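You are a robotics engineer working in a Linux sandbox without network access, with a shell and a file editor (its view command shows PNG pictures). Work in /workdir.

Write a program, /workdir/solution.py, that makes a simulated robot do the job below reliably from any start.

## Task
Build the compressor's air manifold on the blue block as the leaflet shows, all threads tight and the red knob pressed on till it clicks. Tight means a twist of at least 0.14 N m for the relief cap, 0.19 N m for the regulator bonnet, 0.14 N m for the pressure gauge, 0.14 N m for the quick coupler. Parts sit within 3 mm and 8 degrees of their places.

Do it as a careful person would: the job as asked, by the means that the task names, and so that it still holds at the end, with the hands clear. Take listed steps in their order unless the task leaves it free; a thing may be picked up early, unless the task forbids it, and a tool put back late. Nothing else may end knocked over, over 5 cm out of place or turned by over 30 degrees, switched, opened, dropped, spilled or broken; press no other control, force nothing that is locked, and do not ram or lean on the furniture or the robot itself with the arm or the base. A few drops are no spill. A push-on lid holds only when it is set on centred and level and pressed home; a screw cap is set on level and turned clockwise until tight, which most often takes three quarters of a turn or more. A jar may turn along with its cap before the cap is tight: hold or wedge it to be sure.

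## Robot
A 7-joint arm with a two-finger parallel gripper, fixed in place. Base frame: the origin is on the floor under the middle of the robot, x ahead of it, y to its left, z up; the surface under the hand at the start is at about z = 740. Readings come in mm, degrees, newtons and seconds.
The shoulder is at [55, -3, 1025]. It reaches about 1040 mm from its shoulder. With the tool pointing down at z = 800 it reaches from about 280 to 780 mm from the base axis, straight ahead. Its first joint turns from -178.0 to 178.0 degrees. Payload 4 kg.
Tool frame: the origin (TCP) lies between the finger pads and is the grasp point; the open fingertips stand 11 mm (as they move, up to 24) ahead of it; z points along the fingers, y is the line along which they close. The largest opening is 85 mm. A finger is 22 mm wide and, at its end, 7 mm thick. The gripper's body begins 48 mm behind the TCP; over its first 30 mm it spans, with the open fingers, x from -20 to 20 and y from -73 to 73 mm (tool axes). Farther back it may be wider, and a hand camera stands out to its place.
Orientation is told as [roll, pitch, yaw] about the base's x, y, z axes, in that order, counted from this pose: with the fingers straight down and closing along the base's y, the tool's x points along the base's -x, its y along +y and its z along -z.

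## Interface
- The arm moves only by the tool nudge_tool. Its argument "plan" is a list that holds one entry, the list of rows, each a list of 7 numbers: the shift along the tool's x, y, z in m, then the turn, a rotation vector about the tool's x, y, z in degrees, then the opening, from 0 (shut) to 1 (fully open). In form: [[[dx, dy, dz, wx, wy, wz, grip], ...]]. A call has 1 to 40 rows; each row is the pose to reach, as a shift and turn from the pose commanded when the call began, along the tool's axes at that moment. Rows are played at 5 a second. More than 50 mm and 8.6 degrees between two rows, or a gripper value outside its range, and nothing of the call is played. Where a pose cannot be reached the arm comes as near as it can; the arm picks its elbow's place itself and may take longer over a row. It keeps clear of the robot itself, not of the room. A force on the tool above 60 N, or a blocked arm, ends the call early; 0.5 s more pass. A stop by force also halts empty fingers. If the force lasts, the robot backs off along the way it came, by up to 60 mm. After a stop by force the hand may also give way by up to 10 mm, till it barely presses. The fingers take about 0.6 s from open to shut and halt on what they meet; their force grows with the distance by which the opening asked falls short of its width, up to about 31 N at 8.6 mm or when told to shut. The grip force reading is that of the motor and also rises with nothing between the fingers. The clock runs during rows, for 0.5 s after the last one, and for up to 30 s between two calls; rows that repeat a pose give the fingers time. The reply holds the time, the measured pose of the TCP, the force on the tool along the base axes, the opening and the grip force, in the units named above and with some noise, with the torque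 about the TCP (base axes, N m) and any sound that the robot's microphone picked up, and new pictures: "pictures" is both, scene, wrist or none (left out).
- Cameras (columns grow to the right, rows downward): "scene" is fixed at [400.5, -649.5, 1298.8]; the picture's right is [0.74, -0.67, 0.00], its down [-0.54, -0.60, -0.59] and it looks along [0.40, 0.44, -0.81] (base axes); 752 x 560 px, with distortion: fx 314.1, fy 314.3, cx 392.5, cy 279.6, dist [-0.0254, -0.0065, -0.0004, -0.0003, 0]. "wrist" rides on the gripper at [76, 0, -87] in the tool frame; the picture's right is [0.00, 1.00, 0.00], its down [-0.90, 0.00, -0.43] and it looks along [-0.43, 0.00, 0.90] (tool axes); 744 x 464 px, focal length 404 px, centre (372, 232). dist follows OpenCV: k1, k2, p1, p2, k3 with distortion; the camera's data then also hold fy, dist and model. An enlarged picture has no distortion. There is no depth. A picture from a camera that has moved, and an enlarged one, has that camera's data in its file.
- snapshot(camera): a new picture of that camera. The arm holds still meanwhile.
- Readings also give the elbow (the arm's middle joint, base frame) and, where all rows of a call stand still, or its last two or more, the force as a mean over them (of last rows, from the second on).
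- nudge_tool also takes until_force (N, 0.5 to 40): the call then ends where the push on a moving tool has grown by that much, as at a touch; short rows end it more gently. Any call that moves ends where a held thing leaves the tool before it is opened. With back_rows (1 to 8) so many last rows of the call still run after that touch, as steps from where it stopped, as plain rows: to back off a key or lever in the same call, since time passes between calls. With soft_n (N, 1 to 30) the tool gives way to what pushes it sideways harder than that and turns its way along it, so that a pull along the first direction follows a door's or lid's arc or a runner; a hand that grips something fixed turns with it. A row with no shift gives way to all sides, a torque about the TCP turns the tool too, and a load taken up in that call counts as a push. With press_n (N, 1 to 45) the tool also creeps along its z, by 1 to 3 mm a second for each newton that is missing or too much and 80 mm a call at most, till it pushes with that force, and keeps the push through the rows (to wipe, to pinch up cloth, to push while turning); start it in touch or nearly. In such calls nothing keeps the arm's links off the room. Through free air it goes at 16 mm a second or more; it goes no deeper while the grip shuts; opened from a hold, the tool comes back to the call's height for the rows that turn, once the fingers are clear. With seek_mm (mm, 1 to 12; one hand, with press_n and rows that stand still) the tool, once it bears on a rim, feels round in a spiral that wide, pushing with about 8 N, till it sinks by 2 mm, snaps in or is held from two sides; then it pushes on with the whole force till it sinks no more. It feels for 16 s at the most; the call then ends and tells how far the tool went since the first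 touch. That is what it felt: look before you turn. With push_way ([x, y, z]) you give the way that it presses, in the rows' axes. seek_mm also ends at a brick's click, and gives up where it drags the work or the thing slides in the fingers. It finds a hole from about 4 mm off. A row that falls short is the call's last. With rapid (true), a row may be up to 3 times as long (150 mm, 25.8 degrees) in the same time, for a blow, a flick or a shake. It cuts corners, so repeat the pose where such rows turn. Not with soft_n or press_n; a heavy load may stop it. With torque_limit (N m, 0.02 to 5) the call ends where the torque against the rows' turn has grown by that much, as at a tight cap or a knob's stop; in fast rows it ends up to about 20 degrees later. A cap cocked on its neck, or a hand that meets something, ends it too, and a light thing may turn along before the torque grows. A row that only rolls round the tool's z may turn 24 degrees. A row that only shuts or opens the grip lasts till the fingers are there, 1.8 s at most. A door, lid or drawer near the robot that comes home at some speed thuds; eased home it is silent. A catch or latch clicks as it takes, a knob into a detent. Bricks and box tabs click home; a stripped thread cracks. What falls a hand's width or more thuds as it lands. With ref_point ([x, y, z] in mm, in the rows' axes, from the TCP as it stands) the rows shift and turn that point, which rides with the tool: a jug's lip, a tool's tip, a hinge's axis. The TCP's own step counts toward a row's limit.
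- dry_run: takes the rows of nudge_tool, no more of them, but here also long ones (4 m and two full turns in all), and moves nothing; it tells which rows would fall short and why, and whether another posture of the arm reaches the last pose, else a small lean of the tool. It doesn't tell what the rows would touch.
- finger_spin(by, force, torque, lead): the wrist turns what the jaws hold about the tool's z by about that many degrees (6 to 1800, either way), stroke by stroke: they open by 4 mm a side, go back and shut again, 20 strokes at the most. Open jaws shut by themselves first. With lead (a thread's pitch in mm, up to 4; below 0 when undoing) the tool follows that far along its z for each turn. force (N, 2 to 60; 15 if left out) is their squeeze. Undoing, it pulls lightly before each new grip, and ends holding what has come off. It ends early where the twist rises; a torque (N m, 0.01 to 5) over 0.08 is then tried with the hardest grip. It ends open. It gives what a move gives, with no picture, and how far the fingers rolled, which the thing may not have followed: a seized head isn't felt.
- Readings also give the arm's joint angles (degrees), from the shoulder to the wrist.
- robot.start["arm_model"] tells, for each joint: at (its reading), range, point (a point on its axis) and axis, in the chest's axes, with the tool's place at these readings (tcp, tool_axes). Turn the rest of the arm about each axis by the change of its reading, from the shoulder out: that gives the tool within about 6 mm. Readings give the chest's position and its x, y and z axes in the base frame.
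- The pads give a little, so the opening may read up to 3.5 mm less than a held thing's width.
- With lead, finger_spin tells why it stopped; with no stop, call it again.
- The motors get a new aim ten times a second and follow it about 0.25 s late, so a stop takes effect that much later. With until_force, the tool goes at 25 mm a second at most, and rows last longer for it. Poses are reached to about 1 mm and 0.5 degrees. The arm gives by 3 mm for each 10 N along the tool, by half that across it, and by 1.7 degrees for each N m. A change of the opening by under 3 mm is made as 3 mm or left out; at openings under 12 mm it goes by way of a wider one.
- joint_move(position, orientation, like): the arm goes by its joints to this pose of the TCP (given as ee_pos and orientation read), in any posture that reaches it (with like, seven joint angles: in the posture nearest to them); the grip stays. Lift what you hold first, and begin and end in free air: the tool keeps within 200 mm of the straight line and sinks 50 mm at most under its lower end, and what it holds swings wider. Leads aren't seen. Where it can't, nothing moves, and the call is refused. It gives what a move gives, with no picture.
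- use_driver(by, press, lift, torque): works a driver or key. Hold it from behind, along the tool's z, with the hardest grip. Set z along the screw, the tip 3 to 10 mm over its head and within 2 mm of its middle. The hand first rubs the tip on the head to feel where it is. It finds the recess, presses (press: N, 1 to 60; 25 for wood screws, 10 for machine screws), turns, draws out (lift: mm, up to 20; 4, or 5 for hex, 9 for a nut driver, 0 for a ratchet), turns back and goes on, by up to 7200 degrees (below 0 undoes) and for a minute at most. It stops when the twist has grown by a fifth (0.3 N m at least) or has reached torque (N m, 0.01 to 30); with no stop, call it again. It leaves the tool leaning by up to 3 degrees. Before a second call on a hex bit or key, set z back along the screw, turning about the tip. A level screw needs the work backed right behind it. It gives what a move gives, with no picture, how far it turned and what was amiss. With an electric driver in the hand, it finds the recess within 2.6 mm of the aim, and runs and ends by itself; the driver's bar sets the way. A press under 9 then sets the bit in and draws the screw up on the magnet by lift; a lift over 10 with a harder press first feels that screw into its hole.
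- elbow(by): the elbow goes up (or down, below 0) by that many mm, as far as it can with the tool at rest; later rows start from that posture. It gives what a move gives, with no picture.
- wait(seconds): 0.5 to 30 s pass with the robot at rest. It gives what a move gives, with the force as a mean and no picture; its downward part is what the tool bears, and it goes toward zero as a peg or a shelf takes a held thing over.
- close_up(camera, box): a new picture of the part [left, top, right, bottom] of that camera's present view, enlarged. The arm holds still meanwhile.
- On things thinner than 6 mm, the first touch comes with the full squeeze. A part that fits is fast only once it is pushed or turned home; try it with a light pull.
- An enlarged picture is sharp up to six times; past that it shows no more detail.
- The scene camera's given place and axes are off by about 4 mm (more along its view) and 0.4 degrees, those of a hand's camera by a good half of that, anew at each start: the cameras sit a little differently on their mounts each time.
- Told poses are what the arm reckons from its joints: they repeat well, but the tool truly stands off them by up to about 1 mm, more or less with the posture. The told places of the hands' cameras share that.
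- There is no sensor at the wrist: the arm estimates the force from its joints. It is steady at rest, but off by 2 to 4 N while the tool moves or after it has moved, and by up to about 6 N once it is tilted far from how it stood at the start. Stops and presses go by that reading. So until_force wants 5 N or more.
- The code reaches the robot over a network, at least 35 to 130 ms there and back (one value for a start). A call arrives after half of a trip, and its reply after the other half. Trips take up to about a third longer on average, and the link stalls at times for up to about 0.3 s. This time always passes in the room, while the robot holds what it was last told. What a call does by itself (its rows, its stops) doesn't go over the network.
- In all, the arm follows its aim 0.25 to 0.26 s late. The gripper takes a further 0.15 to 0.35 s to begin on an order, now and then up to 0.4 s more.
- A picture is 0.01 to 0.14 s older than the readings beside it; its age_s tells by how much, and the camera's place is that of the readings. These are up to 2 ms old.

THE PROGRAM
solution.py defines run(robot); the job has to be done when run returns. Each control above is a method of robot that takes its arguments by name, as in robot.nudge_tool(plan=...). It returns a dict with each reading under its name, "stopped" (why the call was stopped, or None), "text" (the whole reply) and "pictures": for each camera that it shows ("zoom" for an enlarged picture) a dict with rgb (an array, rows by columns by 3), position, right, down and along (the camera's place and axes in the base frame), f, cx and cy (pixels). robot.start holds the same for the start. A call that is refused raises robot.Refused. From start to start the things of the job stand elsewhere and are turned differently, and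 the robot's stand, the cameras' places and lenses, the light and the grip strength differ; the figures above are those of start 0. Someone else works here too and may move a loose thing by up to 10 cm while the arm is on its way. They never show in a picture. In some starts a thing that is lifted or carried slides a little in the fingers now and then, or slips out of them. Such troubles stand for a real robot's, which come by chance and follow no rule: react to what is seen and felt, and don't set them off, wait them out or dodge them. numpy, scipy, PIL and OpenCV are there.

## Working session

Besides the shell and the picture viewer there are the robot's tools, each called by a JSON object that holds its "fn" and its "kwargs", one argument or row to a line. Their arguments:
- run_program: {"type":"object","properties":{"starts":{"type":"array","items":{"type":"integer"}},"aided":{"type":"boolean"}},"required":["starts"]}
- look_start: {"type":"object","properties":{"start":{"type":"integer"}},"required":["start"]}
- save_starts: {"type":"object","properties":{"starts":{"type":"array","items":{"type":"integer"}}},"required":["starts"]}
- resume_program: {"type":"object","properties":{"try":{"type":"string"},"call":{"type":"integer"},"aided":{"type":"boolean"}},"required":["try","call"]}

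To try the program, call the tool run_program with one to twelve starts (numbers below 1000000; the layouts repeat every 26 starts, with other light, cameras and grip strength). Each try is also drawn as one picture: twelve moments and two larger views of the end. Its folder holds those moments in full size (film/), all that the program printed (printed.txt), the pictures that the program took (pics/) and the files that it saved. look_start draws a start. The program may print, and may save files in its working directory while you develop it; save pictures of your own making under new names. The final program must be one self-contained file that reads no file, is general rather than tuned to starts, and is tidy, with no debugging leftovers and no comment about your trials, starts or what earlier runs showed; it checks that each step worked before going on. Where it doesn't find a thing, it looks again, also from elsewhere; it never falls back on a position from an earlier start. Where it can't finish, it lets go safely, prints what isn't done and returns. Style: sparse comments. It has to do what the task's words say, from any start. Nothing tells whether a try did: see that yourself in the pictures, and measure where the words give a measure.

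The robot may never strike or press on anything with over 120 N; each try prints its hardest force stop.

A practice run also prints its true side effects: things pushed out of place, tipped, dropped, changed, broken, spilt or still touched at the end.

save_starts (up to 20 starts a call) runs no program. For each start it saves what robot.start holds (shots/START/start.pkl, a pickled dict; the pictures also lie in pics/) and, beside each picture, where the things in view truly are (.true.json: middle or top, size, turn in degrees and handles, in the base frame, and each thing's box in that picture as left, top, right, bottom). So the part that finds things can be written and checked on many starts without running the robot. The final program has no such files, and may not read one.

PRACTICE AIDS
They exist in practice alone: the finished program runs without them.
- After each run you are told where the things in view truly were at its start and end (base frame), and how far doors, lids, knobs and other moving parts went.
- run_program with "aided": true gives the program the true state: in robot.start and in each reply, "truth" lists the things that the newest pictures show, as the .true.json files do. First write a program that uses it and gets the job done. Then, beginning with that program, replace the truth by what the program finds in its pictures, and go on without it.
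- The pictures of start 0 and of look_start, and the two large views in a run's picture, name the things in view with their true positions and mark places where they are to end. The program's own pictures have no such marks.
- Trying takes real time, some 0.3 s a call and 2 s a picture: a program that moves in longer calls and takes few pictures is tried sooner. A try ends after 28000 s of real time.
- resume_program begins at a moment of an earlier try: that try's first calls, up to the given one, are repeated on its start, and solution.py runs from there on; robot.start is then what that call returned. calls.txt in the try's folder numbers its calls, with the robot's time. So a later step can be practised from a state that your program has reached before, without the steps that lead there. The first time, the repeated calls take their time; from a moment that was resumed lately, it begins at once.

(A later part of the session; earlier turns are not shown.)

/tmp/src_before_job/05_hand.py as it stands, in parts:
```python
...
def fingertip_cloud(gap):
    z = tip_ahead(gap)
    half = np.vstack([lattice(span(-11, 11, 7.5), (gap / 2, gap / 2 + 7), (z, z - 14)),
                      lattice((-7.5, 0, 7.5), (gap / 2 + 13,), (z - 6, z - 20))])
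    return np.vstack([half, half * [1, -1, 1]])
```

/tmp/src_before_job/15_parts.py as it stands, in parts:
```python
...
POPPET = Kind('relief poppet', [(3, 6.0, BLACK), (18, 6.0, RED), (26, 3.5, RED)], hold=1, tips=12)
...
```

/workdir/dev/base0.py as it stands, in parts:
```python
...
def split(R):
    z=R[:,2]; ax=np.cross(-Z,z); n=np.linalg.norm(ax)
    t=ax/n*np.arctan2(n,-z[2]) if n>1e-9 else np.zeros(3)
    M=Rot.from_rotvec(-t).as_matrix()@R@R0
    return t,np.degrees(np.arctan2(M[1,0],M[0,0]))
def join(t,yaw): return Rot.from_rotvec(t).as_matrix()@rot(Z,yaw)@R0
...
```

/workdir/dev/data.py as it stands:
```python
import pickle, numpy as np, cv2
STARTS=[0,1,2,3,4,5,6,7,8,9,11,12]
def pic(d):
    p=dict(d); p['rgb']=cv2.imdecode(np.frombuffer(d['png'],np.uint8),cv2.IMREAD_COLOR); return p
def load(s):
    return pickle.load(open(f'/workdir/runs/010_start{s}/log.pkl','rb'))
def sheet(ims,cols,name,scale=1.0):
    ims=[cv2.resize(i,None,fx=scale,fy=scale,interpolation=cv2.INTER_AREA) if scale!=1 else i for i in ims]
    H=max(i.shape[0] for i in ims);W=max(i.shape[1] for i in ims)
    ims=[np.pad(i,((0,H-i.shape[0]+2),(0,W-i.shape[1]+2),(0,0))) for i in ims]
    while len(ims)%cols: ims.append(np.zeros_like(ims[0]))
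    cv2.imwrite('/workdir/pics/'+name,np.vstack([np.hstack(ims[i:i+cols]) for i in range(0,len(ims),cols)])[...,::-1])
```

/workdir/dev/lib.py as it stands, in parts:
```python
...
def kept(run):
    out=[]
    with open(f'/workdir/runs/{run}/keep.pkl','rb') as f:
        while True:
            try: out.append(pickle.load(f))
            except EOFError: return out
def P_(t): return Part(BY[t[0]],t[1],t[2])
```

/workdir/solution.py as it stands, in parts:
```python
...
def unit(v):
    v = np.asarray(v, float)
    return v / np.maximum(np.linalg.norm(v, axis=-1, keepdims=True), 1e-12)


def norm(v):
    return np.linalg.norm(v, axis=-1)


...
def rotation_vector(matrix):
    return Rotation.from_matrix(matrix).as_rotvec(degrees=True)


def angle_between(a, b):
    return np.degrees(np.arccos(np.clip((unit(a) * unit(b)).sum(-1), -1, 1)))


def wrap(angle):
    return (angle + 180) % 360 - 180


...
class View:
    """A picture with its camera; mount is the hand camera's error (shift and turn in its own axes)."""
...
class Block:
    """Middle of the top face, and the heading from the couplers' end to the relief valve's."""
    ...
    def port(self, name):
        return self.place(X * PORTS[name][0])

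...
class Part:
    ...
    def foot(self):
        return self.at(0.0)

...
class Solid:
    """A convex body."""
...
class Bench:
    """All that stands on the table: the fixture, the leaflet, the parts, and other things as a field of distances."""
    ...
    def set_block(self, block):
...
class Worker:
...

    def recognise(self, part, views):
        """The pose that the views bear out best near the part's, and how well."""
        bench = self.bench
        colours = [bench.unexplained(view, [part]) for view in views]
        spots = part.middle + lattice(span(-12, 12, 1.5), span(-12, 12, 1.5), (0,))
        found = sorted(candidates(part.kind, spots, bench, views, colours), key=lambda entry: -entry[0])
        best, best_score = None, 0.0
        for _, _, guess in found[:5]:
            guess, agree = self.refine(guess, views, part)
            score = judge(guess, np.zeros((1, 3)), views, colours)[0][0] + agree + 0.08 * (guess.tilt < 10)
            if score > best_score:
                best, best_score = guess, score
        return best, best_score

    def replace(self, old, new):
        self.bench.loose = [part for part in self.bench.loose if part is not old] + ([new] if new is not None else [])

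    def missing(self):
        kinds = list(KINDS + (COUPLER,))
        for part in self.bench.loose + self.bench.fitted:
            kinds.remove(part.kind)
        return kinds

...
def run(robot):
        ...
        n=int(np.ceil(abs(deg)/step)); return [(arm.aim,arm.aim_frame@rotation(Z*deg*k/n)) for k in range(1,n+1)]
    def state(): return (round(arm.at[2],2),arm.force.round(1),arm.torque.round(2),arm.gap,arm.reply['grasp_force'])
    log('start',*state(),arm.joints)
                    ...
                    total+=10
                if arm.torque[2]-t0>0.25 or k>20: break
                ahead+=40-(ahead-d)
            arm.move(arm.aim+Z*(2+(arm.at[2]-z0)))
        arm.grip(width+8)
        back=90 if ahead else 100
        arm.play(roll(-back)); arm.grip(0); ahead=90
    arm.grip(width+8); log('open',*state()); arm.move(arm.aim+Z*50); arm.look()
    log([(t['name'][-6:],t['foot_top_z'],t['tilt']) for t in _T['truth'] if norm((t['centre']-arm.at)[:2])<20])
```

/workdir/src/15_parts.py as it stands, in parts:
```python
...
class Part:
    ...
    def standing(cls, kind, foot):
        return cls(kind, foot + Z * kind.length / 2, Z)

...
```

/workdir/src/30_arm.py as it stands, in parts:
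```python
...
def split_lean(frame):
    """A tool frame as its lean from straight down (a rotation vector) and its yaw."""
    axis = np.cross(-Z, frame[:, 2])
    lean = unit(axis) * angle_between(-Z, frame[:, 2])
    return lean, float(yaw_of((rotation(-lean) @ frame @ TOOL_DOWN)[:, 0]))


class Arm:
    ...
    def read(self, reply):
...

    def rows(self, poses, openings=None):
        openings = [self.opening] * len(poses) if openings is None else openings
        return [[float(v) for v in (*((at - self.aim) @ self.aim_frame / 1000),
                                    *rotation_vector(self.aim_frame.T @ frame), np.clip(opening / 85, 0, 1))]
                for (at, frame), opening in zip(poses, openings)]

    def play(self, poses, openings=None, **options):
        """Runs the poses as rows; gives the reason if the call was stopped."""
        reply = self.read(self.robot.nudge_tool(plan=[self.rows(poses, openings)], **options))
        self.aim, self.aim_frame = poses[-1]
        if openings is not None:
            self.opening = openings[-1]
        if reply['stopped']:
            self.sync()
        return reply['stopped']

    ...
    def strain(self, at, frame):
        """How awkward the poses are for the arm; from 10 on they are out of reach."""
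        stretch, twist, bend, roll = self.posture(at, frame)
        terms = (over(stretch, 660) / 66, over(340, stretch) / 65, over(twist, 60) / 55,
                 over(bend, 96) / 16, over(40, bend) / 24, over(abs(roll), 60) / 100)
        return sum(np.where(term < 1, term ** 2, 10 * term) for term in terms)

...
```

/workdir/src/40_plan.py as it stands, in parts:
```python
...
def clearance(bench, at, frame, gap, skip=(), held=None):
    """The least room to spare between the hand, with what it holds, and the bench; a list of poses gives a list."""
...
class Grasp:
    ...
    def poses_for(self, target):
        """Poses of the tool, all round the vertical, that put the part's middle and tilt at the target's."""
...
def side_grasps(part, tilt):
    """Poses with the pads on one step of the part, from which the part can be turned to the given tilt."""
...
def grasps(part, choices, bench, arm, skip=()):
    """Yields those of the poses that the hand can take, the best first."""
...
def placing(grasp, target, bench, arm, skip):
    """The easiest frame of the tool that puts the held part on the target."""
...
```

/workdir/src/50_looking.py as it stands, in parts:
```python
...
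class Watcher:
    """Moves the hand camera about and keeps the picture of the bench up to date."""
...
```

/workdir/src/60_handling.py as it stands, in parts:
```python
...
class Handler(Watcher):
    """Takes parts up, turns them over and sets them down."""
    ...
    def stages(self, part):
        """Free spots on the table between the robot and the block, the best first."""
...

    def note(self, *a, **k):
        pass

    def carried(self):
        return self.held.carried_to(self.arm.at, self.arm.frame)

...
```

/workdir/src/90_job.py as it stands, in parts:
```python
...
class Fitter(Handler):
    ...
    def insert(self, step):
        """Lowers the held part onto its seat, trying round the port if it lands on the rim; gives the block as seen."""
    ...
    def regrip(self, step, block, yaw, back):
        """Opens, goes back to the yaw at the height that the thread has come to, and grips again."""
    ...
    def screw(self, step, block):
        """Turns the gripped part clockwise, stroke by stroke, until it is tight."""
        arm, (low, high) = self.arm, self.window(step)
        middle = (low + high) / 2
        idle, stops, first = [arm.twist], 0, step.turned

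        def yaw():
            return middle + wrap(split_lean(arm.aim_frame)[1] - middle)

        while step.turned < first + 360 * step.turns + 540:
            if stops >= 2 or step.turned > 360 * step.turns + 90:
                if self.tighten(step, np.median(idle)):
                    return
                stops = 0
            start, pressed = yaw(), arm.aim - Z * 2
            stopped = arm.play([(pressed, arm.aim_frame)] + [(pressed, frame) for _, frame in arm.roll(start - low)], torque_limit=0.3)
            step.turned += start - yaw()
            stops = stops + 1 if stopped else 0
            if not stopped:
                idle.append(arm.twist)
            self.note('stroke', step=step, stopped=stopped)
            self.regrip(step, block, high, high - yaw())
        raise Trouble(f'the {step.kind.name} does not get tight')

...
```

```bash
cd /workdir && python3 - <<'E'
def sub(path, old, new, count=1):
    s=open(path).read(); assert old in s, (path, old[:60]); open(path,'w').write(s.replace(old,new,count))
p='src/30_arm.py'
s=open(p).read()
i,j=s.index('    def rows('),s.index('    def play(')
s=s[:i]+'''    def rows(self, poses, openings):
        rows, last = [], np.zeros(3)
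        for (at, frame), opening in zip(poses, openings):
            turn = rotation_vector(self.aim_frame.T @ frame)
            last = min(turn, turn - 360 * unit(turn), key=lambda turn: norm(turn - last))
            rows.append([float(v) for v in (*((at - self.aim) @ self.aim_frame / 1000), *last, np.clip(opening / 85, 0, 1))])
        return rows

'''+s[j:]
s=s.replace('''        reply = self.read(self.robot.nudge_tool(plan=[self.rows(poses, openings)], **options))
        self.aim, self.aim_frame = poses[-1]
        if openings is not None:
            self.opening = openings[-1]
''','''        openings = openings or [self.opening] * len(poses)
        reply = self.read(self.robot.nudge_tool(plan=[self.rows(poses, openings)], **options))
        self.aim, self.aim_frame, self.opening = poses[-1][0].copy(), poses[-1][1], openings[-1]
''')
open(p,'w').write(s)
p='src/90_job.py'
sub(p,'''        idle, stops, first = [arm.twist], 0, step.turned

        def yaw():
            return middle + wrap(split_lean(arm.aim_frame)[1] - middle)

        while step.turned < first + 360 * step.turns + 540:
''','''        idle, stops = [arm.twist], 0

        def yaw():
            return middle + wrap(split_lean(arm.aim_frame)[1] - middle)

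        if angle_between(arm.frame[:, 2], -Z) > 2 or norm((arm.at - block.port(step.port))[:2]) > 2:
            self.regrip(step, block, high, high - yaw())
        for _ in range(int(360 * (step.turns + 1) / (high - low)) + 8):
''')
E
cat > dev/trace.py <<'E'

import pickle, time, traceback
_T=dict(f=None,n=0,robot=None,truth={},call=0)
def log(*a):
    if _T['f'] is None: _T['f']=open('log.txt','w')
    with np.printoptions(precision=2,suppress=True,linewidth=200):
        print('%6.1f #%d'%(_T.get('t',0),_T['call']),*[round(float(x),2) if isinstance(x,(float,np.floating)) else x for x in a],file=_T['f'],flush=True)
def pack(v,**k):
    return dict(png=cv2.imencode('.jpg',v.rgb,[1,95,cv2.IMWRITE_JPEG_SAMPLING_FACTOR,cv2.IMWRITE_JPEG_SAMPLING_FACTOR_444])[1].tobytes(),position=v.told_at,right=v.told_axes[:,0],down=v.told_axes[:,1],along=v.told_axes[:,2],f=v.f,cx=v.cx,cy=v.cy,gap=getattr(v,'gap',None),**k)
def pp(p): return None if p is None else (p.kind.name,p.middle,p.axis)
def state(w,field=False):
    a,b=w.arm,w.bench
    d=dict(at=a.at,frame=a.frame,aim=a.aim,aim_frame=a.aim_frame,gap=a.gap,opening=a.opening,mount=a.mount,joints=a.joints,shoulder=a.shoulder,lens=a.lens,held=pp(w.held))
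    if b: d.update(block=(b.block.centre,b.block.yaw),shade=b.shade,loose=[pp(p) for p in b.loose],fitted=[pp(p) for p in b.fitted],leaflet=None if b.leaflet is None else b.leaflet.corners)
    if b and field: d.update(field=None if b.field is None else b.field.astype(np.float16),field_low=b.field_low)
    return d
def keep(tag,w,field=False,**k):
    with open('keep.pkl','ab') as f: pickle.dump(dict(tag=tag,t=_T.get('t',0),call=_T['call'],state=state(w,field),truth=_T['truth'],**k),f)
class Spy:
    def __init__(self,robot): self._r=robot; self.start=robot.start; self.Refused=robot.Refused; self.calls=0
    def __getattr__(self,n):
        f=getattr(self._r,n)
        def g(**k):
            r=f(**k); self.calls+=1; _T['t']=r.get('t',_T.get('t',0)); _T['call']=self.calls; _T['reply']=r
            if r.get('truth') is not None: _T['truth']=r['truth']
            lines=[l for l in r['text'].split('\n') if any(w in l for w in ('sound','short','heard','click','thud'))]
            st=r.get('stopped') or ''
            if lines or (st and 'as much as was asked' not in st and 'torque grew' not in st): log('   !',n,st[:110],' / '.join(lines)[:160])
            return r
        return g
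def true_of(part):
    c=[t for t in _T['truth'] if t['name']==part.kind.name]
    if not c: return ''
    t=min(c,key=lambda t:norm(t['centre']-part.middle))
    return 'tb %s tilt %s/%.0f'%((np.array(t['centre'])-part.middle).round(1),t['tilt'],part.tilt)
_vinit=View.__init__
def vinit(self,picture,mount=np.zeros(6),gap=None): _vinit(self,picture,mount,gap); self.gap=gap
View.__init__=vinit
def wrap_method(cls,name,after):
    f=getattr(cls,name)
    def g(self,*a,**k):
        r=f(self,*a,**k); after(self,r,*a,**k); return r
    setattr(cls,name,g)
def _inspect(self,r,part):
    log('inspect',part.kind.name,*(('LOST',) if r is None else (true_of(r),'moved',(r.middle-part.middle).round(1))))
wrap_method(Watcher,'inspect',_inspect)
wrap_method(Watcher,'search',lambda self,r,kind:log('SEARCH',kind.name,[k.name for k in self.missing()]))
_recognise=recognise
def recognise(part,bench,views):
    r=_recognise(part,bench,views); log('  recognise',part.kind.name,r[1]); keep('recognise',_T['w'],views=[pack(v) for v in views],part=pp(part),found=pp(r[0])); return r
_stock=Watcher.take_stock
def stock(self,views):
    before=list(self.bench.loose); _stock(self,views)
    gone=[p for p in before if not any(p is q for q in self.bench.loose)]; new=[p for p in self.bench.loose if not any(p is q for q in before)]
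    if gone or new or self.missing():
        log('  STOCK gone',[p.kind.name for p in gone],'new',[(p.kind.name,true_of(p)) for p in new],'missing',[k.name for k in self.missing()]); keep('stock',self,views=[pack(v) for v in views],before=[pp(p) for p in before])
Watcher.take_stock=stock
def _pick(self,r,part,g):
    log('pick',part.kind.name,'cost',g.cost,'lean',round(angle_between(g.frame[:,2],-Z)),'slant',round(angle_between(g.held.axis,-Z)),'w',g.width,'gap',self.arm.gap,'grip',_T['reply']['grasp_force'],'J',self.arm.joints.round())
wrap_method(Handler,'pick',_pick)
_map=Bench.map_others
def map_others(self,views): _map(self,views); keep('survey',_T['w'],True,views=[pack(v) for v in views])
Bench.map_others=map_others
wrap_method(Watcher,'survey',lambda self,r:log('survey',self.bench.block.centre,self.bench.block.yaw,self.arm.mount,len(self.bench.loose),'leaflet',self.bench.leaflet is not None))
_through=Fitter.work_through
def through(self,step): log('=====',step.kind.name); _through(self,step)
Fitter.work_through=through
def note(self,tag,**k):
    arm=self.arm
    if tag=='hover':
        log('  hover share',k['share'],'agree',k['agree'],k['seen'].middle-k['part'].middle,true_of(k['seen'])); keep(tag,self,view=pack(k['view']),part=pp(k['part']),seen=pp(k['seen']))
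    elif tag=='held':
        p=k['part']; log('  held','SLID' if k['slid'] else '','steady',(k['steady'].middle-p.middle)@arm.frame,'free',(k['free'].middle-p.middle)@arm.frame,angle_between(k['free'].axis,p.axis),np.array(k['scores']),true_of(p),'gap',arm.gap)
        keep(tag,self,view=pack(k['view']),part=pp(p),steady=pp(k['steady']),free=pp(k['free']),slid=k['slid'])
    elif tag=='sight':
        log('  sight',k['block'].centre-self.bench.block.centre,k['agree']); keep(tag,self,view=pack(k['view']),block=k['block'].centre)
    elif tag=='insert':
        log('insert',k['step'].kind.name,'shift',k['shift'][:2],'off',arm.at-k['at'],'foot',self.carried().foot[2]-k['block'].centre[2],arm.force); keep(tag,self,at=k['at'],block=k['block'].centre)
    elif tag=='stroke': log('  stroke',round(k['step'].turned),arm.at-arm.aim,arm.twist,'STOP' if k['stopped'] else '')
    elif tag=='twist': log('  twist',k['twist'])
    elif tag=='press': log('press',arm.at-k['top'],arm.force,arm.clicks)
    elif tag=='on_port':
        s=k['step']; log('on_port',s.kind.name,[(round(f.foot[2]-k['block'].centre[2]-s.home,1),round(f.tilt,1),round(a,2)) for f,a in k['fits']].__repr__().replace('np.float64',''),[(t['foot_top_z'],t['tilt']) for t in _T['truth'] if t['name']==s.kind.name and norm((t['centre']-k['block'].port(s.port))[:2])<20])
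        keep(tag,self,view=pack(k['view']),step=(s.kind.name,s.port,s.home),block=k['block'].centre)
    elif tag=='trouble': log('TROUBLE',k['trouble']); keep(tag,self)
    else: log(tag,k)
Handler.note=note
_finit=Fitter.__init__
def finit(self,robot): _finit(self,robot); _T['w']=self
Fitter.__init__=finit
_run=run
def run(robot):
    t0=time.process_time()
    try: _run(Spy(robot))
    except Exception: log('CRASH',traceback.format_exc()[-700:]); keep('crash',_T['w']); print('CRASH')
    log('end cpu',time.process_time()-t0)
E
cat > build.sh <<'E'
#!/bin/bash
# ./build.sh -> final (dev hooks stripped); ./build.sh dev/trace.py [...] -> with hooks and extras
cd /workdir
if [ -n "$1" ]; then cat src/*.py "$@" > solution.py
else cat src/*.py | python3 -c "
import sys,re
s=sys.stdin.read()
s=s.replace('    def note(self, *a, **k):\n        pass\n\n','')
s=re.sub(r'(?m)^ *self\.note\(.*\n','',s)
sys.stdout.write(s)" > solution.py; fi
python3 -m py_compile solution.py && wc -l solution.py && (python3 -m pyflakes solution.py 2>/dev/null; true)
E
./build.sh dev/trace.py && python3 -c "import solution"
cat >> dev/lib.py <<'E'
def restore(run,k):
    """Fitter with the state of a kept entry (no robot)."""
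    S=k['state']; F=[x for x in kept(run) if x['tag']=='survey'][0]['state']
    w=Fitter.__new__(Fitter); a=w.arm=Arm.__new__(Arm)
    for n in ('at','frame','aim','aim_frame','gap','opening','mount','joints','shoulder','lens'): setattr(a,n,S[n])
    b=w.bench=Bench.__new__(Bench); b.shade=S['shade']; b.set_block(Block(*S['block']))
    b.loose=[P_(p) for p in S['loose']]; b.fitted=[P_(p) for p in S['fitted']]; b.leaflet=None if S['leaflet'] is None else Solid(S['leaflet'])
    b.field=None if F['field'] is None else F['field'].astype(float); b.field_low=F['field_low']
    w.held=S['held'] and P_(S['held']); w.mistakes=[]; w.last_seen={}
    return w
E
python3 -c "import pyflakes"
```

```text
1783 solution.py
Traceback (most recent call last):
  File "<string>", line 1, in <module>
    import pyflakes
ModuleNotFoundError: No module named 'pyflakes'
```

{"fn": "run_program", "kwargs": {
  "starts": [0,1,4,5,8,9],
  "aided": true
}}

```text
start 0: the program ran to its end; ended at 985 s after 753 calls; force stops 0; side effects: none; picture: runs/017_start0/film.png
truly, at the start (base frame, mm): relief poppet middle [521.0, -45.0, 746.0], turned -92.0 degrees; small spring middle [719.0, 103.0, 776.0], turned -160.0 degrees; valve pin middle [861.0, 155.0, 755.0], turned -132.0 degrees; regulator piston middle [789.0, 153.0, 756.0], turned -33.0 degrees; large spring middle [725.0, 1.0, 780.0], turned 176.0 degrees; relief cap middle [591.0, 87.0, 753.0], turned -44.0 degrees; regulator bonnet middle [734.0, -137.0, 763.0], turned -162.0 degrees; regulator knob middle [654.0, -145.0, 752.0], turned 52.0 degrees; pressure gauge middle [596.0, -336.0, 760.0], turned 133.0 degrees; quick coupler middle [687.0, -451.0, 752.0], turned -28.0 degrees; quick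 coupler middle [537.0, -471.0, 752.0], turned 113.0 degrees
truly, at the end (base frame, mm): relief poppet middle [454.0, -133.0, 746.0], turned 1.0 degrees; small spring middle [719.0, 103.0, 776.0], turned -160.0 degrees; valve pin middle [861.0, 155.0, 755.0], turned -132.0 degrees; regulator piston middle [789.0, 153.0, 756.0], turned -33.0 degrees; large spring middle [725.0, 1.0, 780.0], turned 176.0 degrees; relief cap middle [591.0, 87.0, 753.0], turned -44.0 degrees; regulator bonnet middle [734.0, -137.0, 763.0], turned -162.0 degrees; regulator knob middle [654.0, -145.0, 752.0], turned 52.0 degrees; pressure gauge middle [596.0, -336.0, 760.0], turned 133.0 degrees; quick coupler middle [687.0, -451.0, 752.0], turned -28.0 degrees; quick coupler middle [537.0, -471.0, 752.0], turned 113.0 degrees; manifold leaflet middle [911.0, -109.0, 873.0], turned -91.0 degrees
Stopped, as the relief poppet will not stand upright. Not fitted: relief poppet, small spring, relief cap, valve pin, regulator piston, large spring, regulator bonnet, regulator knob, pressure gauge, quick coupler, quick coupler

start 1: the program ran to its end; ended at 581 s after 370 calls; force stops 0; side effects: none; picture: runs/017_start1/film.png
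truly, at the start (base frame, mm): relief poppet middle [335.0, -593.0, 753.0], turned 25.0 degrees; small spring middle [532.0, -473.0, 776.0], turned 136.0 degrees; valve pin middle [391.0, -547.0, 755.0], turned 103.0 degrees; regulator piston middle [259.0, -486.0, 756.0], turned -6.0 degrees; large spring middle [512.0, -523.0, 780.0], turned 136.0 degrees; relief cap middle [624.0, -336.0, 753.0], turned -179.0 degrees; regulator bonnet middle [32.0, -673.0, 763.0], turned 144.0 degrees; regulator knob middle [127.0, -758.0, 752.0], turned 13.0 degrees; pressure gauge middle [195.0, -584.0, 760.0], turned 30.0 degrees; quick coupler middle [243.0, -695.0, 753.0], turned -104.0 degrees; quick coupler middle [452.0, -609.0, 752.0], turned 1.0 degrees
truly, at the end (base frame, mm): regulator piston middle [375.0, -480.0, 798.0], turned -6.0 degrees; large spring middle [374.0, -480.0, 821.0], turned 127.0 degrees; relief cap middle [422.0, -433.0, 804.0], turned -140.0 degrees; regulator bonnet middle [32.0, -673.0, 763.0], turned 144.0 degrees; regulator knob middle [127.0, -758.0, 752.0], turned 13.0 degrees; pressure gauge middle [195.0, -584.0, 760.0], turned 30.0 degrees; quick coupler middle [243.0, -695.0, 753.0], turned -104.0 degrees; quick coupler middle [452.0, -609.0, 752.0], turned 1.0 degrees; long slat middle [-85.0, -827.0, 751.0], turned -135.0 degrees; long slat middle [-45.0, -867.0, 751.0], turned -135.0 degrees; long slat middle [-6.0, -907.0, 751.0], turned -135.0 degrees; long slat middle [34.0, -946.0, 751.0], turned -135.0 degrees; beech dowel middle [141.0, -948.0, 811.0], turned 135.0 degrees; beech dowel middle [113.0, -976.0, 811.0], turned 135.0 degrees; tube shade middle [-173.0, -951.0, 792.0], turned 135.0 degrees; beech dowel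 middle [85.0, -1004.0, 811.0], turned 135.0 degrees
Stopped, as the regulator bonnet is not where it was. Not fitted: regulator bonnet, regulator knob, pressure gauge, quick coupler, quick coupler

start 4: the program ran to its end; ended at 1242 s after 957 calls; force stops 0; side effects: none; picture: runs/017_start4/film.png
truly, at the start (base frame, mm): relief poppet middle [794.0, 69.0, 746.0], turned 147.0 degrees; small spring middle [735.0, 118.0, 776.0], turned -170.0 degrees; valve pin middle [669.0, 207.0, 755.0], turned -64.0 degrees; regulator piston middle [489.0, 193.0, 756.0], turned 92.0 degrees; large spring middle [725.0, 23.0, 780.0], turned -160.0 degrees; relief cap middle [664.0, 10.0, 753.0], turned -14.0 degrees; regulator bonnet middle [539.0, -436.0, 763.0], turned 59.0 degrees; regulator knob middle [823.0, -460.0, 752.0], turned -83.0 degrees; pressure gauge middle [784.0, -213.0, 761.0], turned -69.0 degrees; quick coupler middle [764.0, -145.0, 753.0], turned 18.0 degrees; quick coupler middle [600.0, -474.0, 752.0], turned 131.0 degrees
truly, at the end (base frame, mm): relief poppet middle [455.0, -134.0, 746.0], turned 180.0 degrees; small spring middle [735.0, 118.0, 776.0], turned -170.0 degrees; valve pin middle [669.0, 207.0, 755.0], turned -64.0 degrees; large spring middle [725.0, 23.0, 780.0], turned -160.0 degrees; relief cap middle [664.0, 10.0, 753.0], turned -14.0 degrees; regulator bonnet middle [539.0, -436.0, 763.0], turned 59.0 degrees; regulator knob middle [823.0, -460.0, 752.0], turned -83.0 degrees; pressure gauge middle [784.0, -213.0, 761.0], turned -69.0 degrees; quick coupler middle [764.0, -145.0, 753.0], turned 18.0 degrees; quick coupler middle [600.0, -474.0, 752.0], turned 131.0 degrees; manifold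 leaflet middle [908.0, -121.0, 873.0], turned -92.0 degrees
Stopped, as the relief poppet will not stand upright. Not fitted: relief poppet, small spring, relief cap, valve pin, regulator piston, large spring, regulator bonnet, regulator knob, pressure gauge, quick coupler, quick coupler

start 5: the program ran to its end; ended at 1171 s after 718 calls; force stops 0; side effects: none; picture: runs/017_start5/film.png
truly, at the start (base frame, mm): relief poppet middle [672.0, 432.0, 753.0], turned 82.0 degrees; small spring middle [712.0, 277.0, 776.0], turned 176.0 degrees; valve pin middle [546.0, 111.0, 755.0], turned 108.0 degrees; regulator piston middle [555.0, 237.0, 756.0], turned 27.0 degrees; large spring middle [731.0, 194.0, 780.0], turned -177.0 degrees; relief cap middle [572.0, 393.0, 753.0], turned -88.0 degrees; regulator bonnet middle [666.0, -82.0, 763.0], turned 73.0 degrees; regulator knob middle [450.0, 72.0, 752.0], turned -79.0 degrees; pressure gauge middle [740.0, 38.0, 760.0], turned -104.0 degrees; quick coupler middle [541.0, -274.0, 752.0], turned 106.0 degrees; quick coupler middle [787.0, -224.0, 752.0], turned 81.0 degrees
truly, at the end (base frame, mm): relief cap middle [605.0, 192.0, 804.0], turned -82.0 degrees; regulator bonnet middle [605.0, 126.0, 816.0], turned -77.0 degrees; regulator knob middle [605.0, 126.0, 855.0], turned -79.0 degrees; pressure gauge middle [605.0, 50.0, 787.0], turned 152.0 degrees; quick coupler middle [605.0, -10.0, 791.0], turned -50.0 degrees; quick coupler middle [787.0, -224.0, 752.0], turned 81.0 degrees; manifold leaflet middle [900.0, 101.0, 873.0], turned -93.0 degrees; beech dowel middle [770.0, -370.0, 811.0], turned -180.0 degrees
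CRASH

start 8: the program ran to its end; ended at 1286 s after 811 calls; force stops 0; side effects: none; picture: runs/017_start8/film.png
truly, at the start (base frame, mm): relief poppet middle [534.0, -128.0, 753.0], turned -85.0 degrees; small spring middle [720.0, 144.0, 776.0], turned 153.0 degrees; valve pin middle [768.0, 11.0, 755.0], turned -154.0 degrees; regulator piston middle [612.0, 252.0, 756.0], turned 51.0 degrees; large spring middle [718.0, 15.0, 780.0], turned -179.0 degrees; relief cap middle [559.0, 34.0, 753.0], turned 5.0 degrees; regulator bonnet middle [732.0, -135.0, 763.0], turned -20.0 degrees; regulator knob middle [793.0, -368.0, 752.0], turned -87.0 degrees; pressure gauge middle [692.0, -498.0, 760.0], turned 21.0 degrees; quick coupler middle [559.0, -72.0, 752.0], turned 88.0 degrees; quick coupler middle [678.0, -275.0, 752.0], turned -111.0 degrees
truly, at the end (base frame, mm): large spring middle [458.0, -51.0, 750.0], turned 143.0 degrees; relief cap middle [605.0, -8.0, 804.0], turned -44.0 degrees; regulator bonnet middle [605.0, -74.0, 816.0], turned 48.0 degrees; regulator knob middle [605.0, -74.0, 855.0], turned -32.0 degrees; pressure gauge middle [605.0, -150.0, 787.0], turned 19.0 degrees; quick coupler middle [557.0, -72.0, 753.0], turned 178.0 degrees; quick coupler middle [678.0, -275.0, 752.0], turned -111.0 degrees; manifold leaflet middle [904.0, -113.0, 873.0], turned -87.0 degrees
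Stopped, as there is no way to take the part. Not fitted: quick coupler, quick coupler

start 9: the program ran to its end; ended at 630 s after 425 calls; force stops 0; side effects: none; picture: runs/017_start9/film.png
truly, at the start (base frame, mm): relief poppet middle [654.0, 40.0, 753.0], turned 167.0 degrees; small spring middle [732.0, 202.0, 776.0], turned -176.0 degrees; valve pin middle [717.0, -28.0, 755.0], turned -153.0 degrees; regulator piston middle [559.0, 204.0, 756.0], turned 108.0 degrees; large spring middle [725.0, 95.0, 780.0], turned -169.0 degrees; relief cap middle [675.0, 240.0, 753.0], turned -56.0 degrees; regulator bonnet middle [520.0, -253.0, 763.0], turned -171.0 degrees; regulator knob middle [762.0, -90.0, 752.0], turned -63.0 degrees; pressure gauge middle [659.0, -405.0, 760.0], turned 126.0 degrees; quick coupler middle [775.0, -311.0, 753.0], turned 31.0 degrees; quick coupler middle [599.0, -397.0, 752.0], turned -83.0 degrees; manifold leaflet middle [917.0, -91.0, 873.0], turned -91.0 degrees
truly, at the end (base frame, mm): regulator piston middle [605.0, 26.0, 798.0], turned 108.0 degrees; large spring middle [604.0, 26.0, 821.0], turned -178.0 degrees; relief cap middle [605.0, 92.0, 804.0], turned -48.0 degrees; regulator bonnet middle [452.0, -33.0, 763.0], turned 112.0 degrees; regulator knob middle [762.0, -90.0, 752.0], turned -63.0 degrees; pressure gauge middle [659.0, -405.0, 760.0], turned 126.0 degrees; quick coupler middle [775.0, -311.0, 753.0], turned 31.0 degrees; quick coupler middle [599.0, -397.0, 752.0], turned -83.0 degrees
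Stopped, as the regulator bonnet is not where it was. Not fitted: regulator bonnet, regulator knob, pressure gauge, quick coupler, quick coupler
```

```bash
cd /workdir && grep -h "TROUBLE\|CRASH\|SEARCH\|STOCK\|!\|SLID\|LOST" runs/017_start{5,8}/log.txt | cut -c1-230; echo; tail -22 runs/017_start5/log.txt | cut -c1-200; echo; grep -h "hover\|recognise" runs/017_start{1,9}/log.txt | grep -A1 bonnet | head -8 | cut -c1-150
```

```text
 208.1 #139   held SLID steady [ 0.16 -0.1   0.  ] free [1.5  0.8  1.44] 0.93 [1.47 1.73 1.44 1.42] tb [-0.6 -0.8  1. ] tilt 0/0 gap 23.6
 467.7 #303   held SLID steady [-0.15 -0.2  -0.  ] free [-1.41 -0.36  2.03] 2.32 [0.87 1.25 1.34 1.05] tb [-0.1 -0.4 -0.9] tilt 0/0 gap 20.5
 537.9 #353 TROUBLE the regulator bonnet is not where it was
 599.8 #394 TROUBLE the regulator bonnet is not where it was
 604.1 #399   STOCK gone [] new [('regulator bonnet', 'tb [ 0.8 -0.6 -1.5] tilt 0/0')] missing []
 604.1 #399 inspect regulator bonnet LOST
 770.5 #496    ! nudge_tool  heard: snap
1171.1 #717 CRASH e "solution.py", line 879, in follow
 525.0 #352   held SLID steady [-0.76 -0.41 -0.01] free [-2.09 -0.07  2.12] 0.28 [1.4  1.48 1.56 1.39] tb [-0.9  1.7 -1.4] tilt 108/108 gap 52.2
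 611.6 #413   held SLID steady [ 0.21 -0.44 -0.  ] free [ 1.73 -0.36 -1.62] 1.68 [1.2  1.45 1.28 1.2 ] tb [-0.5  0.4 -3. ] tilt 0/0 gap 31.4
 792.8 #511 TROUBLE the regulator bonnet will not go in
1019.2 #652    ! nudge_tool stopped in row 20: the force on the tool changed by as much as was asked; the commanded pose now lies on the r heard: snap
1049.2 #674   held SLID steady [0.75 0.02 0.01] free [-1.6   0.07  2.9 ] 2.04 [1.32 1.4  1.44 1.5 ] tb [-0.2  0.3 -1.3] tilt 0/0 gap 41.1
1225.7 #769 TROUBLE there is no way to take the part
1237.2 #777 TROUBLE there is no way to take the part
1248.5 #785 TROUBLE there is no way to take the part
1258.4 #792 TROUBLE there is no way to take the part
1269.6 #800 TROUBLE there is no way to take the part
1281.9 #809 TROUBLE there is no way to take the part

1153.1 #706   twist 0.1
1154.0 #707   twist 0.1
1155.0 #708   twist 0.03
1157.9 #711 on_port quick coupler [((-1.0), (0.5), (0.79)), ((-0.5), (1.1), (0.83)), ((5.5), (0.4), (0.45))] [([767.0, 815.0], 0)]
1157.9 #711 ===== quick coupler
1165.4 #715   recognise quick coupler 1.63
1165.4 #716 inspect quick coupler tb [ 0.6  0.5 -1.5] tilt 90/90 moved [-0.2 -0.1  0. ]
1171.1 #717 CRASH e "solution.py", line 879, in follow
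    stopped = self.play(poses[k:k + 20], **options)
  File "solution.py", line 862, in play
    reply = self.read(self.robot.nudge_tool(plan=[self.rows(poses, openings)], **options))
                      ~~~~~~~~~~~~~~~~~~~~~^^^^^^^^^^^^^^^^^^^^^^^^^^^^^^^^^^^^^^^^^^^^^^
  File "solution.py", line 1711, in g
    r=f(**k); self.calls+=1; _T['t']=r.get('t',_T.get('t',0)); _T['call']=self.calls; _T['reply']=r
           ~~~~~~~~~~~~^^
Refused: row 7 steps farther than a row can; nothing moved

1171.1 #717 end cpu 62.97

 452.7 #292   recognise regulator bonnet 1.59
 457.5 #294   recognise regulator bonnet 1.42
 468.0 #300   hover share -0.07 agree 0.66 [-0.42  0.69  0.  ] tb [-0.1 -0.4 -0.7] tilt 108/108
 473.8 #304   recognise regulator bonnet 1.29
 479.6 #307   recognise regulator bonnet 1.37
 489.9 #314   hover share -0.05 agree 0.59 [-1.05  0.91  0.  ] tb [-0.3 -0.3 -0.7] tilt 108/108
 497.1 #319   recognise regulator bonnet 1.29
 501.9 #321   recognise regulator bonnet 1.4
```

```bash
cd /workdir && grep -v "twist\|recognise\|inspect" runs/017_start5/log.txt | cut -c1-175 | awk '/stroke/{n++; if(n>9) next} {print}' | sed -n 1,62p; grep -h twist runs/017_start{1,5,8,9}/log.txt | awk '{printf "%s%s", ($2!=p+1 && substr($2,2)!=p+1?"\n":" "), $4; p=substr($2,2)}'
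```

```text
  33.4 #27 survey [604.05  67.79 776.99] 89.91 [ 0.44 -0.07 -2.97  0.01 -0.06  0.04] 11 leaflet True
  33.4 #27 ===== relief poppet
  74.3 #36   hover share 0.82 agree 0.89 [1.45 0.04 0.  ] tb [ 0.2 -0.1 -1. ] tilt 0/0
  84.8 #44 pick relief poppet cost 3.03 lean 15 slant 15 w 12.0 gap 12.2 grip 42.2 J [ 35.  64.  -3.  48.   7.  53. -14.]
  89.6 #46   held  steady [ 0.4 -0.3  0. ] free [ 0.75 -0.35  0.27] 1.75 [1.56 1.62 1.59 1.51] tb [ 0.1  0.2 -0.3] tilt 0/0 gap 12.2
 109.2 #62   hover share 0.85 agree 0.88 [0.16 0.24 0.  ] tb [ 0.1 -0.4 -1. ] tilt 0/0
 119.6 #70 pick relief poppet cost 1.72 lean 0 slant 0 w 12.0 gap 12.5 grip 42.7 J [ -3.  35.  18. 113. -17.  35.  82.]
 125.7 #75   sight [-0.04 -0.14  0.  ] 0.85
 125.7 #76   held  steady [-0.33 -0.41 -0.  ] free [-0.62 -0.4  -0.45] 0.49 [1.41 1.46 1.2  0.99] tb [-0.   0.1 -0.9] tilt 1/0 gap 12.5
 135.7 #83 insert relief poppet shift [0. 0.] off [ 0.33 -0.09 -0.29] foot 5.71 [ 1.4 -0.3  4.6]
 138.6 #86 on_port relief poppet [((0.5), (0.1), (0.86)), ((1.3), (0.2), (0.88)), ((6.3), (0.3), (0.67))] [([782.0, 808.0], 0)]
 138.6 #86 ===== small spring
 150.0 #95   hover share 0.53 agree 0.9 [-0.17 -0.38  0.  ] tb [ 0.6  0.  -1. ] tilt 0/0
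 160.6 #103 pick small spring cost 2.43 lean 0 slant 0 w 12.6 gap 12.9 grip 43.2 J [ 28.  70.  22.  28. -21.  84.  32.]
 165.9 #108   sight [ 0.21 -0.68  0.  ] 0.87
 165.9 #109   held  steady [ 0.11 -0.22  0.  ] free [-0.05 -0.23 -0.15] 1.22 [1.18 1.05 0.98 0.93] tb [ 0.8  0.7 -1. ] tilt 1/0 gap 12.9
 175.7 #116 insert small spring shift [0. 0.] off [ 0.61  0.47 -0.  ] foot 23.9 [1.3 0.3 5.2]
 178.6 #119 on_port small spring [((-1.5), (0.2), (0.84)), ((1.4), (0.2), (0.79)), ((6.1), (0.1), (0.67))] [([800.0, 824.0], 0)]
 178.6 #119 ===== relief cap
 192.7 #129   hover share 0.95 agree 0.9 [-0.02  0.32  0.  ] tb [ 0.4 -0.  -1.5] tilt 94/94
 203.4 #137 pick relief cap cost 4.6 lean 34 slant 60 w 23.5 gap 23.6 grip 43.0 J [ 36.  55.  26.  84. -71.  57. -61.]
 208.1 #139   held SLID steady [ 0.16 -0.1   0.  ] free [1.5  0.8  1.44] 0.93 [1.47 1.73 1.44 1.42] tb [-0.6 -0.8  1. ] tilt 0/0 gap 23.6
 228.9 #154   hover share 0.89 agree 0.98 [-0.07 -0.38  0.  ] tb [ 0.6  0.3 -1. ] tilt 0/0
 239.6 #162 pick relief cap cost 1.58 lean 0 slant 0 w 23.5 gap 23.2 grip 42.7 J [-18.  33.  -2. 112.   2.  34. -66.]
 250.2 #168   sight [ 0.51 -0.2   0.  ] 0.81
 250.2 #169   held  steady [ 0.39 -0.29  0.  ] free [ 0.26 -0.11  0.15] 0.97 [1.74 1.83 1.66 1.46] tb [-0.2 -0.3 -0.3] tilt 0/0 gap 23.2
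 265.3 #177 insert relief cap shift [0. 0.] off [-0.16 -0.67  0.09] foot 9.29 [1.6 0.9 3. ]
 269.7 #178   stroke 240 [-0.36 -0.07  1.1 ] 0.23 
 284.6 #181   stroke 480 [0. 0. 0.] 0.41 STOP
 296.1 #184   stroke 720 [ 0.24 -0.59  0.91] 0.16 
 307.6 #187   stroke 960 [ 0.14 -0.59  0.61] 0.2 
 319.0 #190   stroke 1200 [-0.06 -1.19  0.41] 0.13 
 330.8 #193   stroke 1439 [0. 0. 0.] 0.08 STOP
 338.9 #196   stroke 1441 [0. 0. 0.] 0.07 STOP
 360.5 #216 on_port relief cap [((-1.0), (1.4), (0.9)), ((-0.7), (1.1), (0.88)), ((5.0), (0.2), (0.6))] [([779.0, 829.0], 0)]
 360.5 #216 ===== valve pin
 373.1 #226   hover share 0.85 agree 0.79 [ 0.05 -0.04  0.  ] tb [ 0.7 -0.3 -1.5] tilt 0/0
 383.6 #234 pick valve pin cost 1.54 lean 0 slant 0 w 16.6 gap 16.7 grip 42.9 J [19. 41. 10. 94. -9. 46. 15.]
 388.8 #239   sight [ 0.18 -0.02  0.  ] 0.97
 388.8 #240   held  steady [-0.28 -0.47 -0.  ] free [-0.   -0.36 -0.36] 1.54 [1.46 1.47 1.44 0.68] tb [ 0.2  0.6 -0.4] tilt 1/0 gap 16.7
 396.7 #245 insert valve pin shift [0. 0.] off [-0.12 -0.4  -0.79] foot -10.29 [0.3 0.7 1.6]
 399.6 #248 on_port valve pin [((1.0), (0.3), (0.74)), ((1.4), (0.3), (0.76)), ((5.9), (0.6), (0.54))] [([764.0, 795.0], 0)]
 399.6 #248 ===== regulator piston
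 410.8 #257   hover share 0.69 agree 1.0 [ 0.16 -0.66 -0.  ] tb [ 0.4 -0.3 -1. ] tilt 0/0
 421.2 #265 pick regulator piston cost 1.52 lean 0 slant 0 w 36.0 gap 35.7 grip 42.5 J [ 35.  48.  16.  84. -16.  51. -23.]
 427.1 #270   sight [ 0.17  0.05 -0.  ] 0.96
 427.1 #271   held  steady [-0.24 -0.24  0.  ] free [-0.99 -0.2   1.18] 1.29 [1.18 1.31 1.3  0.9 ] tb [-0.3  0.  -0.6] tilt 0/0 gap 35.7
 437.8 #278 insert regulator piston shift [0. 0.] off [ 1.07  0.29 -0.  ] foot 6.1 [ 0.5 -0.3  3.2]
 440.8 #281 on_port regulator piston [((-1.7), (0.4), (0.93)), ((-1.5), (0.4), (0.93)), ((6.7), (0.1), (0.38))] [([782.0, 814.0], 0)]
 440.8 #281 ===== large spring
 454.3 #291   hover share 0.91 agree 0.86 [1.13 1.   0.  ] tb [ 0.1 -1.  -1. ] tilt 0/0
 464.4 #299 pick large spring cost 2.14 lean 0 slant 0 w 20.6 gap 20.5 grip 43.4 J [15. 68. -4. 32.  4. 81. 53.]
 467.7 #302   sight [ 0.06 -0.26  0.  ] 1.0
 467.7 #303   held SLID steady [-0.15 -0.2  -0.  ] free [-1.41 -0.36  2.03] 2.32 [0.87 1.25 1.34 1.05] tb [-0.1 -0.4 -0.9] tilt 0/0 gap 20.5
 477.8 #310 insert large spring shift [0. 0.] off [ 0.24 -0.11 -1.87] foot 27.03 [ 1.3 -0.3  4.3]
 480.6 #313 on_port large spring [((-1.5), (0.0), (0.57)), ((2.5), (0.3), (0.62)), ((5.8), (0.5), (0.57))] [([805.0, 837.0], 0)]
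 480.6 #313 ===== regulator bonnet
 496.8 #324   hover share 0.79 agree 0.62 [-0.38 -0.74  0.  ] tb [ 1.3  1.  -0.7] tilt 108/108
 507.3 #332 pick regulator bonnet cost 3.62 lean 3 slant 105 w 52.0 gap 52.1 grip 42.1 J [-11.  53.  -4.  68.   6.  59.  79.]
 510.3 #334   held  steady [ 0.85 -0.42  0.01] free [ 1.27 -0.5   0.63] 1.48 [1.36 1.58 1.44 1.41] tb [-0.1  1.  -1.4] tilt 108/108 gap 52.1
 537.9 #353   hover share -0.03 agree 0.61 [-0.01  1.55  0.  ] tb [ 1.  -1.1 -0.7] tilt 108/108
 537.9 #353 TROUBLE the regulator bonnet is not where it was

0.18 0.17 0.06 0.03 0.05 0.03 0.05 0.22 0.3 0.19 0.13 0.12 0.12 0.08 0.1
0.07 0.1 0.01 0.23 0.07 0.14 0.18 0.05 0.12 0.11 0.19 0.17 0.16 0.25 0.46
0.33 0.34 0.35 0.23 0.2 0.16 0.44 0.55 0.67
0.26 0.23 0.08 0.3 0.68
0.13 0.29 0.27 0.45 0.55 0.41 0.32 0.29 0.29 0.25 0.08 0.16 0.1 0.1 0.03
0.22 0.2 0.15 0.07 0.0 0.04 0.05 0.02 0.03 -0.02 0.01 -0.04 -0.03 0.18 0.2
0.2 0.19 0.13 0.2 0.2 0.2 0.13 0.09 0.09 0.02 0.05 0.03 0.04 0.21 0.32
0.12 0.03 0.12 0.1 0.19 0.21 0.25 0.22 0.27 0.36 0.33 0.36 0.4 0.33 0.28
0.16 0.13 0.18 0.33 0.57
0.14 0.1 0.12 0.28 0.04 0.24 0.41 0.48 0.41 0.48 0.3 0.41 0.32 0.2 0.23
```

```bash
cd /workdir && cat > /tmp/p.py <<'E'
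import sys; sys.path.insert(0,'/workdir/dev')
from lib import *
run='017_start0'; K=kept(run); k=[k for k in K if k['tag']=='hover'][2]; w=restore(run,k)
part=[p for p in w.bench.loose if p.kind is POPPET][0]; print(part.middle,part.axis,w.bench.table)
spots=w.stages(part)
for n,g in enumerate(grasps(part,side_grasps(part,0),w.bench,w.arm)):
    tg=Part.standing(POPPET,spots[0]+Z*2); ats,frames=g.poses_for(tg)
    i=w.arm.strain(ats,frames).argmin()
    tips=ats[i]+fingertip_cloud(g.width)@frames[i].T
    if n<8 or n%20==0: print(n,round(g.cost,2),'slant',round(angle_between(g.held.axis,-Z)),g.held.middle.round(1),'tip z',round(tips[:,2].min()-w.bench.table,1),'clear',clearance(w.bench,ats[i],frames[i],g.opening,[part]).round(1),w.arm.strain(ats,frames).min().round(1),placing(g,tg,w.bench,w.arm,[part]) is not None)
    if n>200: break
E
python3 /tmp/p.py; grep -n "" runs/017_start8/log.txt | sed -n '/===== regulator bonnet/,/===== regulator knob/p' | grep -v "stroke\|twist" | cut -d: -f2- | cut -c1-170 | sed -n 8,40p
```

```text
[ 461.7450184  -131.61317505  747.14189418] [-3.46374849e-03  9.99994001e-01  4.06790323e-06] 741.1416100565635
0 7.98 slant 60 [ 7.9  0.  21.2] tip z -2.8 clear -5.3 0.9 False
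1 8.02 slant 53 [ 7.8  0.  21.1] tip z -1.8 clear -2.3 0.9 False
2 8.13 slant 45 [ 7.7  0.  21. ] tip z -0.5 clear -1.0 0.9 False
3 8.19 slant 60 [12.2  0.  18.7] tip z -7.8 clear -8.4 0.9 False
4 8.22 slant 53 [11.8 -0.  18. ] tip z -6.8 clear -7.3 0.9 False
5 8.29 slant 45 [11.2  0.  17.5] tip z -5.5 clear -6.0 0.9 False
6 8.34 slant 60 [ 7.9  0.  21.2] tip z -2.8 clear -5.3 0.9 False
7 8.37 slant 53 [ 7.8  0.  21.1] tip z -1.8 clear -2.5 0.9 False
20 9.02 slant 53 [ 7.8  0.  21.1] tip z -1.8 clear -2.6 0.9 False
 538.4 #362   recognise regulator bonnet 1.4
 542.4 #364   recognise regulator bonnet 1.55
 542.4 #365 inspect regulator bonnet tb [-0.   0.9 -1.7] tilt 108/108 moved [ 0.7  1.8 -0. ]
 552.6 #370   hover share -0.12 agree 0.77 [-0.14  2.14  0.  ] tb [ 0.1 -1.3 -1.7] tilt 108/108
 562.9 #378 pick regulator bonnet cost 4.99 lean 48 slant 60 w 31.6 gap 31.8 grip 27.8 J [ 19.  49.  19. 118.  64.  37.  27.]
 567.5 #380   held  steady [ 0.77 -0.03  0.02] free [-1.19 -0.01  2.07] 0.53 [1.05 0.89 1.02 0.9 ] tb [ 0.3  1.9 -0.6] tilt 1/0 gap 31.8
 584.1 #391   recognise regulator bonnet 1.47
 588.0 #393   recognise regulator bonnet 1.28
 588.0 #394 inspect regulator bonnet tb [ 0.7  2.  -2.5] tilt 0/0 moved [-0.   0.7 -0. ]
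 594.5 #399   hover share 0.75 agree 0.75 [1.02 1.08 0.  ] tb [-0.3  1.  -2.5] tilt 0/0
 605.3 #407 pick regulator bonnet cost 1.37 lean 0 slant 0 w 31.6 gap 31.4 grip 27.6 J [-20.  35.  14. 103. -12.  43.  81.]
 611.6 #412   sight [ 0.02 -0.22  0.  ] 0.99
 611.6 #413   held SLID steady [ 0.21 -0.44 -0.  ] free [ 1.73 -0.36 -1.62] 1.68 [1.2  1.45 1.28 1.2 ] tb [-0.5  0.4 -3. ] tilt 0/0 gap 31.4
 629.1 #422 insert regulator bonnet shift [0. 0.] off [-0.62  1.94  2.09] foot 11.39 [-0.3  3.3  3.6]
 632.7 #424   held  steady [ 0.06 -0.4   0.  ] free [ 0.35 -0.46 -0.61] 1.63 [1.44 1.51 1.48 1.3 ] tb [ 0.3 -0.3 -4.1] tilt 0/0 gap 31.4
 648.1 #433 insert regulator bonnet shift [1.2 0. ] off [0.48 0.17 8.99] foot 18.28 [0.3 1.9 0.5]
 651.3 #435   held  steady [-0.04  0.12 -0.  ] free [ 0.47  0.07 -1.07] 1.54 [1.43 1.52 1.48 1.29] tb [ 0.4 -1.  -4.4] tilt 0/0 gap 31.4
 668.5 #444 insert regulator bonnet shift [-1.2  0. ] off [0.2  1.27 2.39] foot 11.7 [-0.7  2.4  1.5]
 672.0 #446   held  steady [ 0.05 -0.05  0.  ] free [ 0.31 -0.17 -0.67] 1.79 [1.42 1.55 1.54 1.38] tb [ 0.5 -0.5 -4.4] tilt 0/0 gap 31.4
 689.1 #455 insert regulator bonnet shift [0.  1.2] off [-0.77  0.71  2.59] foot 11.9 [-3.   1.8  4.6]
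 692.7 #457   held  steady [0.15 0.37 0.  ] free [ 0.48  0.29 -0.71] 1.58 [1.44 1.53 1.48 1.33] tb [ 1.  -0.1 -4.3] tilt 0/0 gap 31.4
 709.0 #466 insert regulator bonnet shift [-0.  -1.2] off [-0.08  1.48  6.99] foot 16.31 [-1.   3.8 -1. ]
 712.4 #468   held  steady [ 0.33 -0.11  0.01] free [ 0.9  -0.1  -0.76] 1.44 [1.41 1.48 1.47 1.31] tb [ 0.1  0.3 -4.1] tilt 0/0 gap 31.4
 728.7 #477 insert regulator bonnet shift [2.2 0. ] off [-2.32  1.48  1.5 ] foot 10.82 [-4.7  2.4  4.5]
 732.2 #479   held  steady [0.1  0.13 0.  ] free [ 0.67  0.2  -0.71] 1.46 [1.48 1.62 1.55 1.28] tb [ 1.1  0.2 -4.1] tilt 0/0 gap 31.4
 749.2 #488 insert regulator bonnet shift [-2.2  0. ] off [1.65 1.35 1.8 ] foot 11.13 [1.8 3.1 1.9]
 752.8 #490   held  steady [ 0.38 -0.25  0.  ] free [ 0.71 -0.38 -0.83] 2.1 [1.42 1.49 1.41 1.2 ] tb [ 0.6 -0.  -3.7] tilt 0/0 gap 31.4
 769.8 #499 insert regulator bonnet shift [0.  2.2] off [-0.63 -0.27  2.02] foot 11.32 [-1.2  1.3  2.5]
 773.3 #501   held  steady [0.19 0.12 0.  ] free [ 0.51  0.14 -0.66] 1.63 [1.43 1.49 1.49 1.31] tb [ 1.2 -0.2 -4.9] tilt 0/0 gap 31.4
 789.7 #510 insert regulator bonnet shift [-0.  -2.2] off [-0.69  0.06  8.72] foot 18.02 [-0.5  0.4 -1.4]
 792.8 #511 TROUBLE the regulator bonnet will not go in
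 796.5 #514   held  steady [ 0.24 -0.23  0.  ] free [ 0.64 -0.23 -0.9 ] 0.58 [1.32 1.31 1.21 1.  ] tb [ 0.9  0.3 -4.1] tilt 1/0 gap 31.4
 809.2 #523   recognise regulator bonnet 1.42
```

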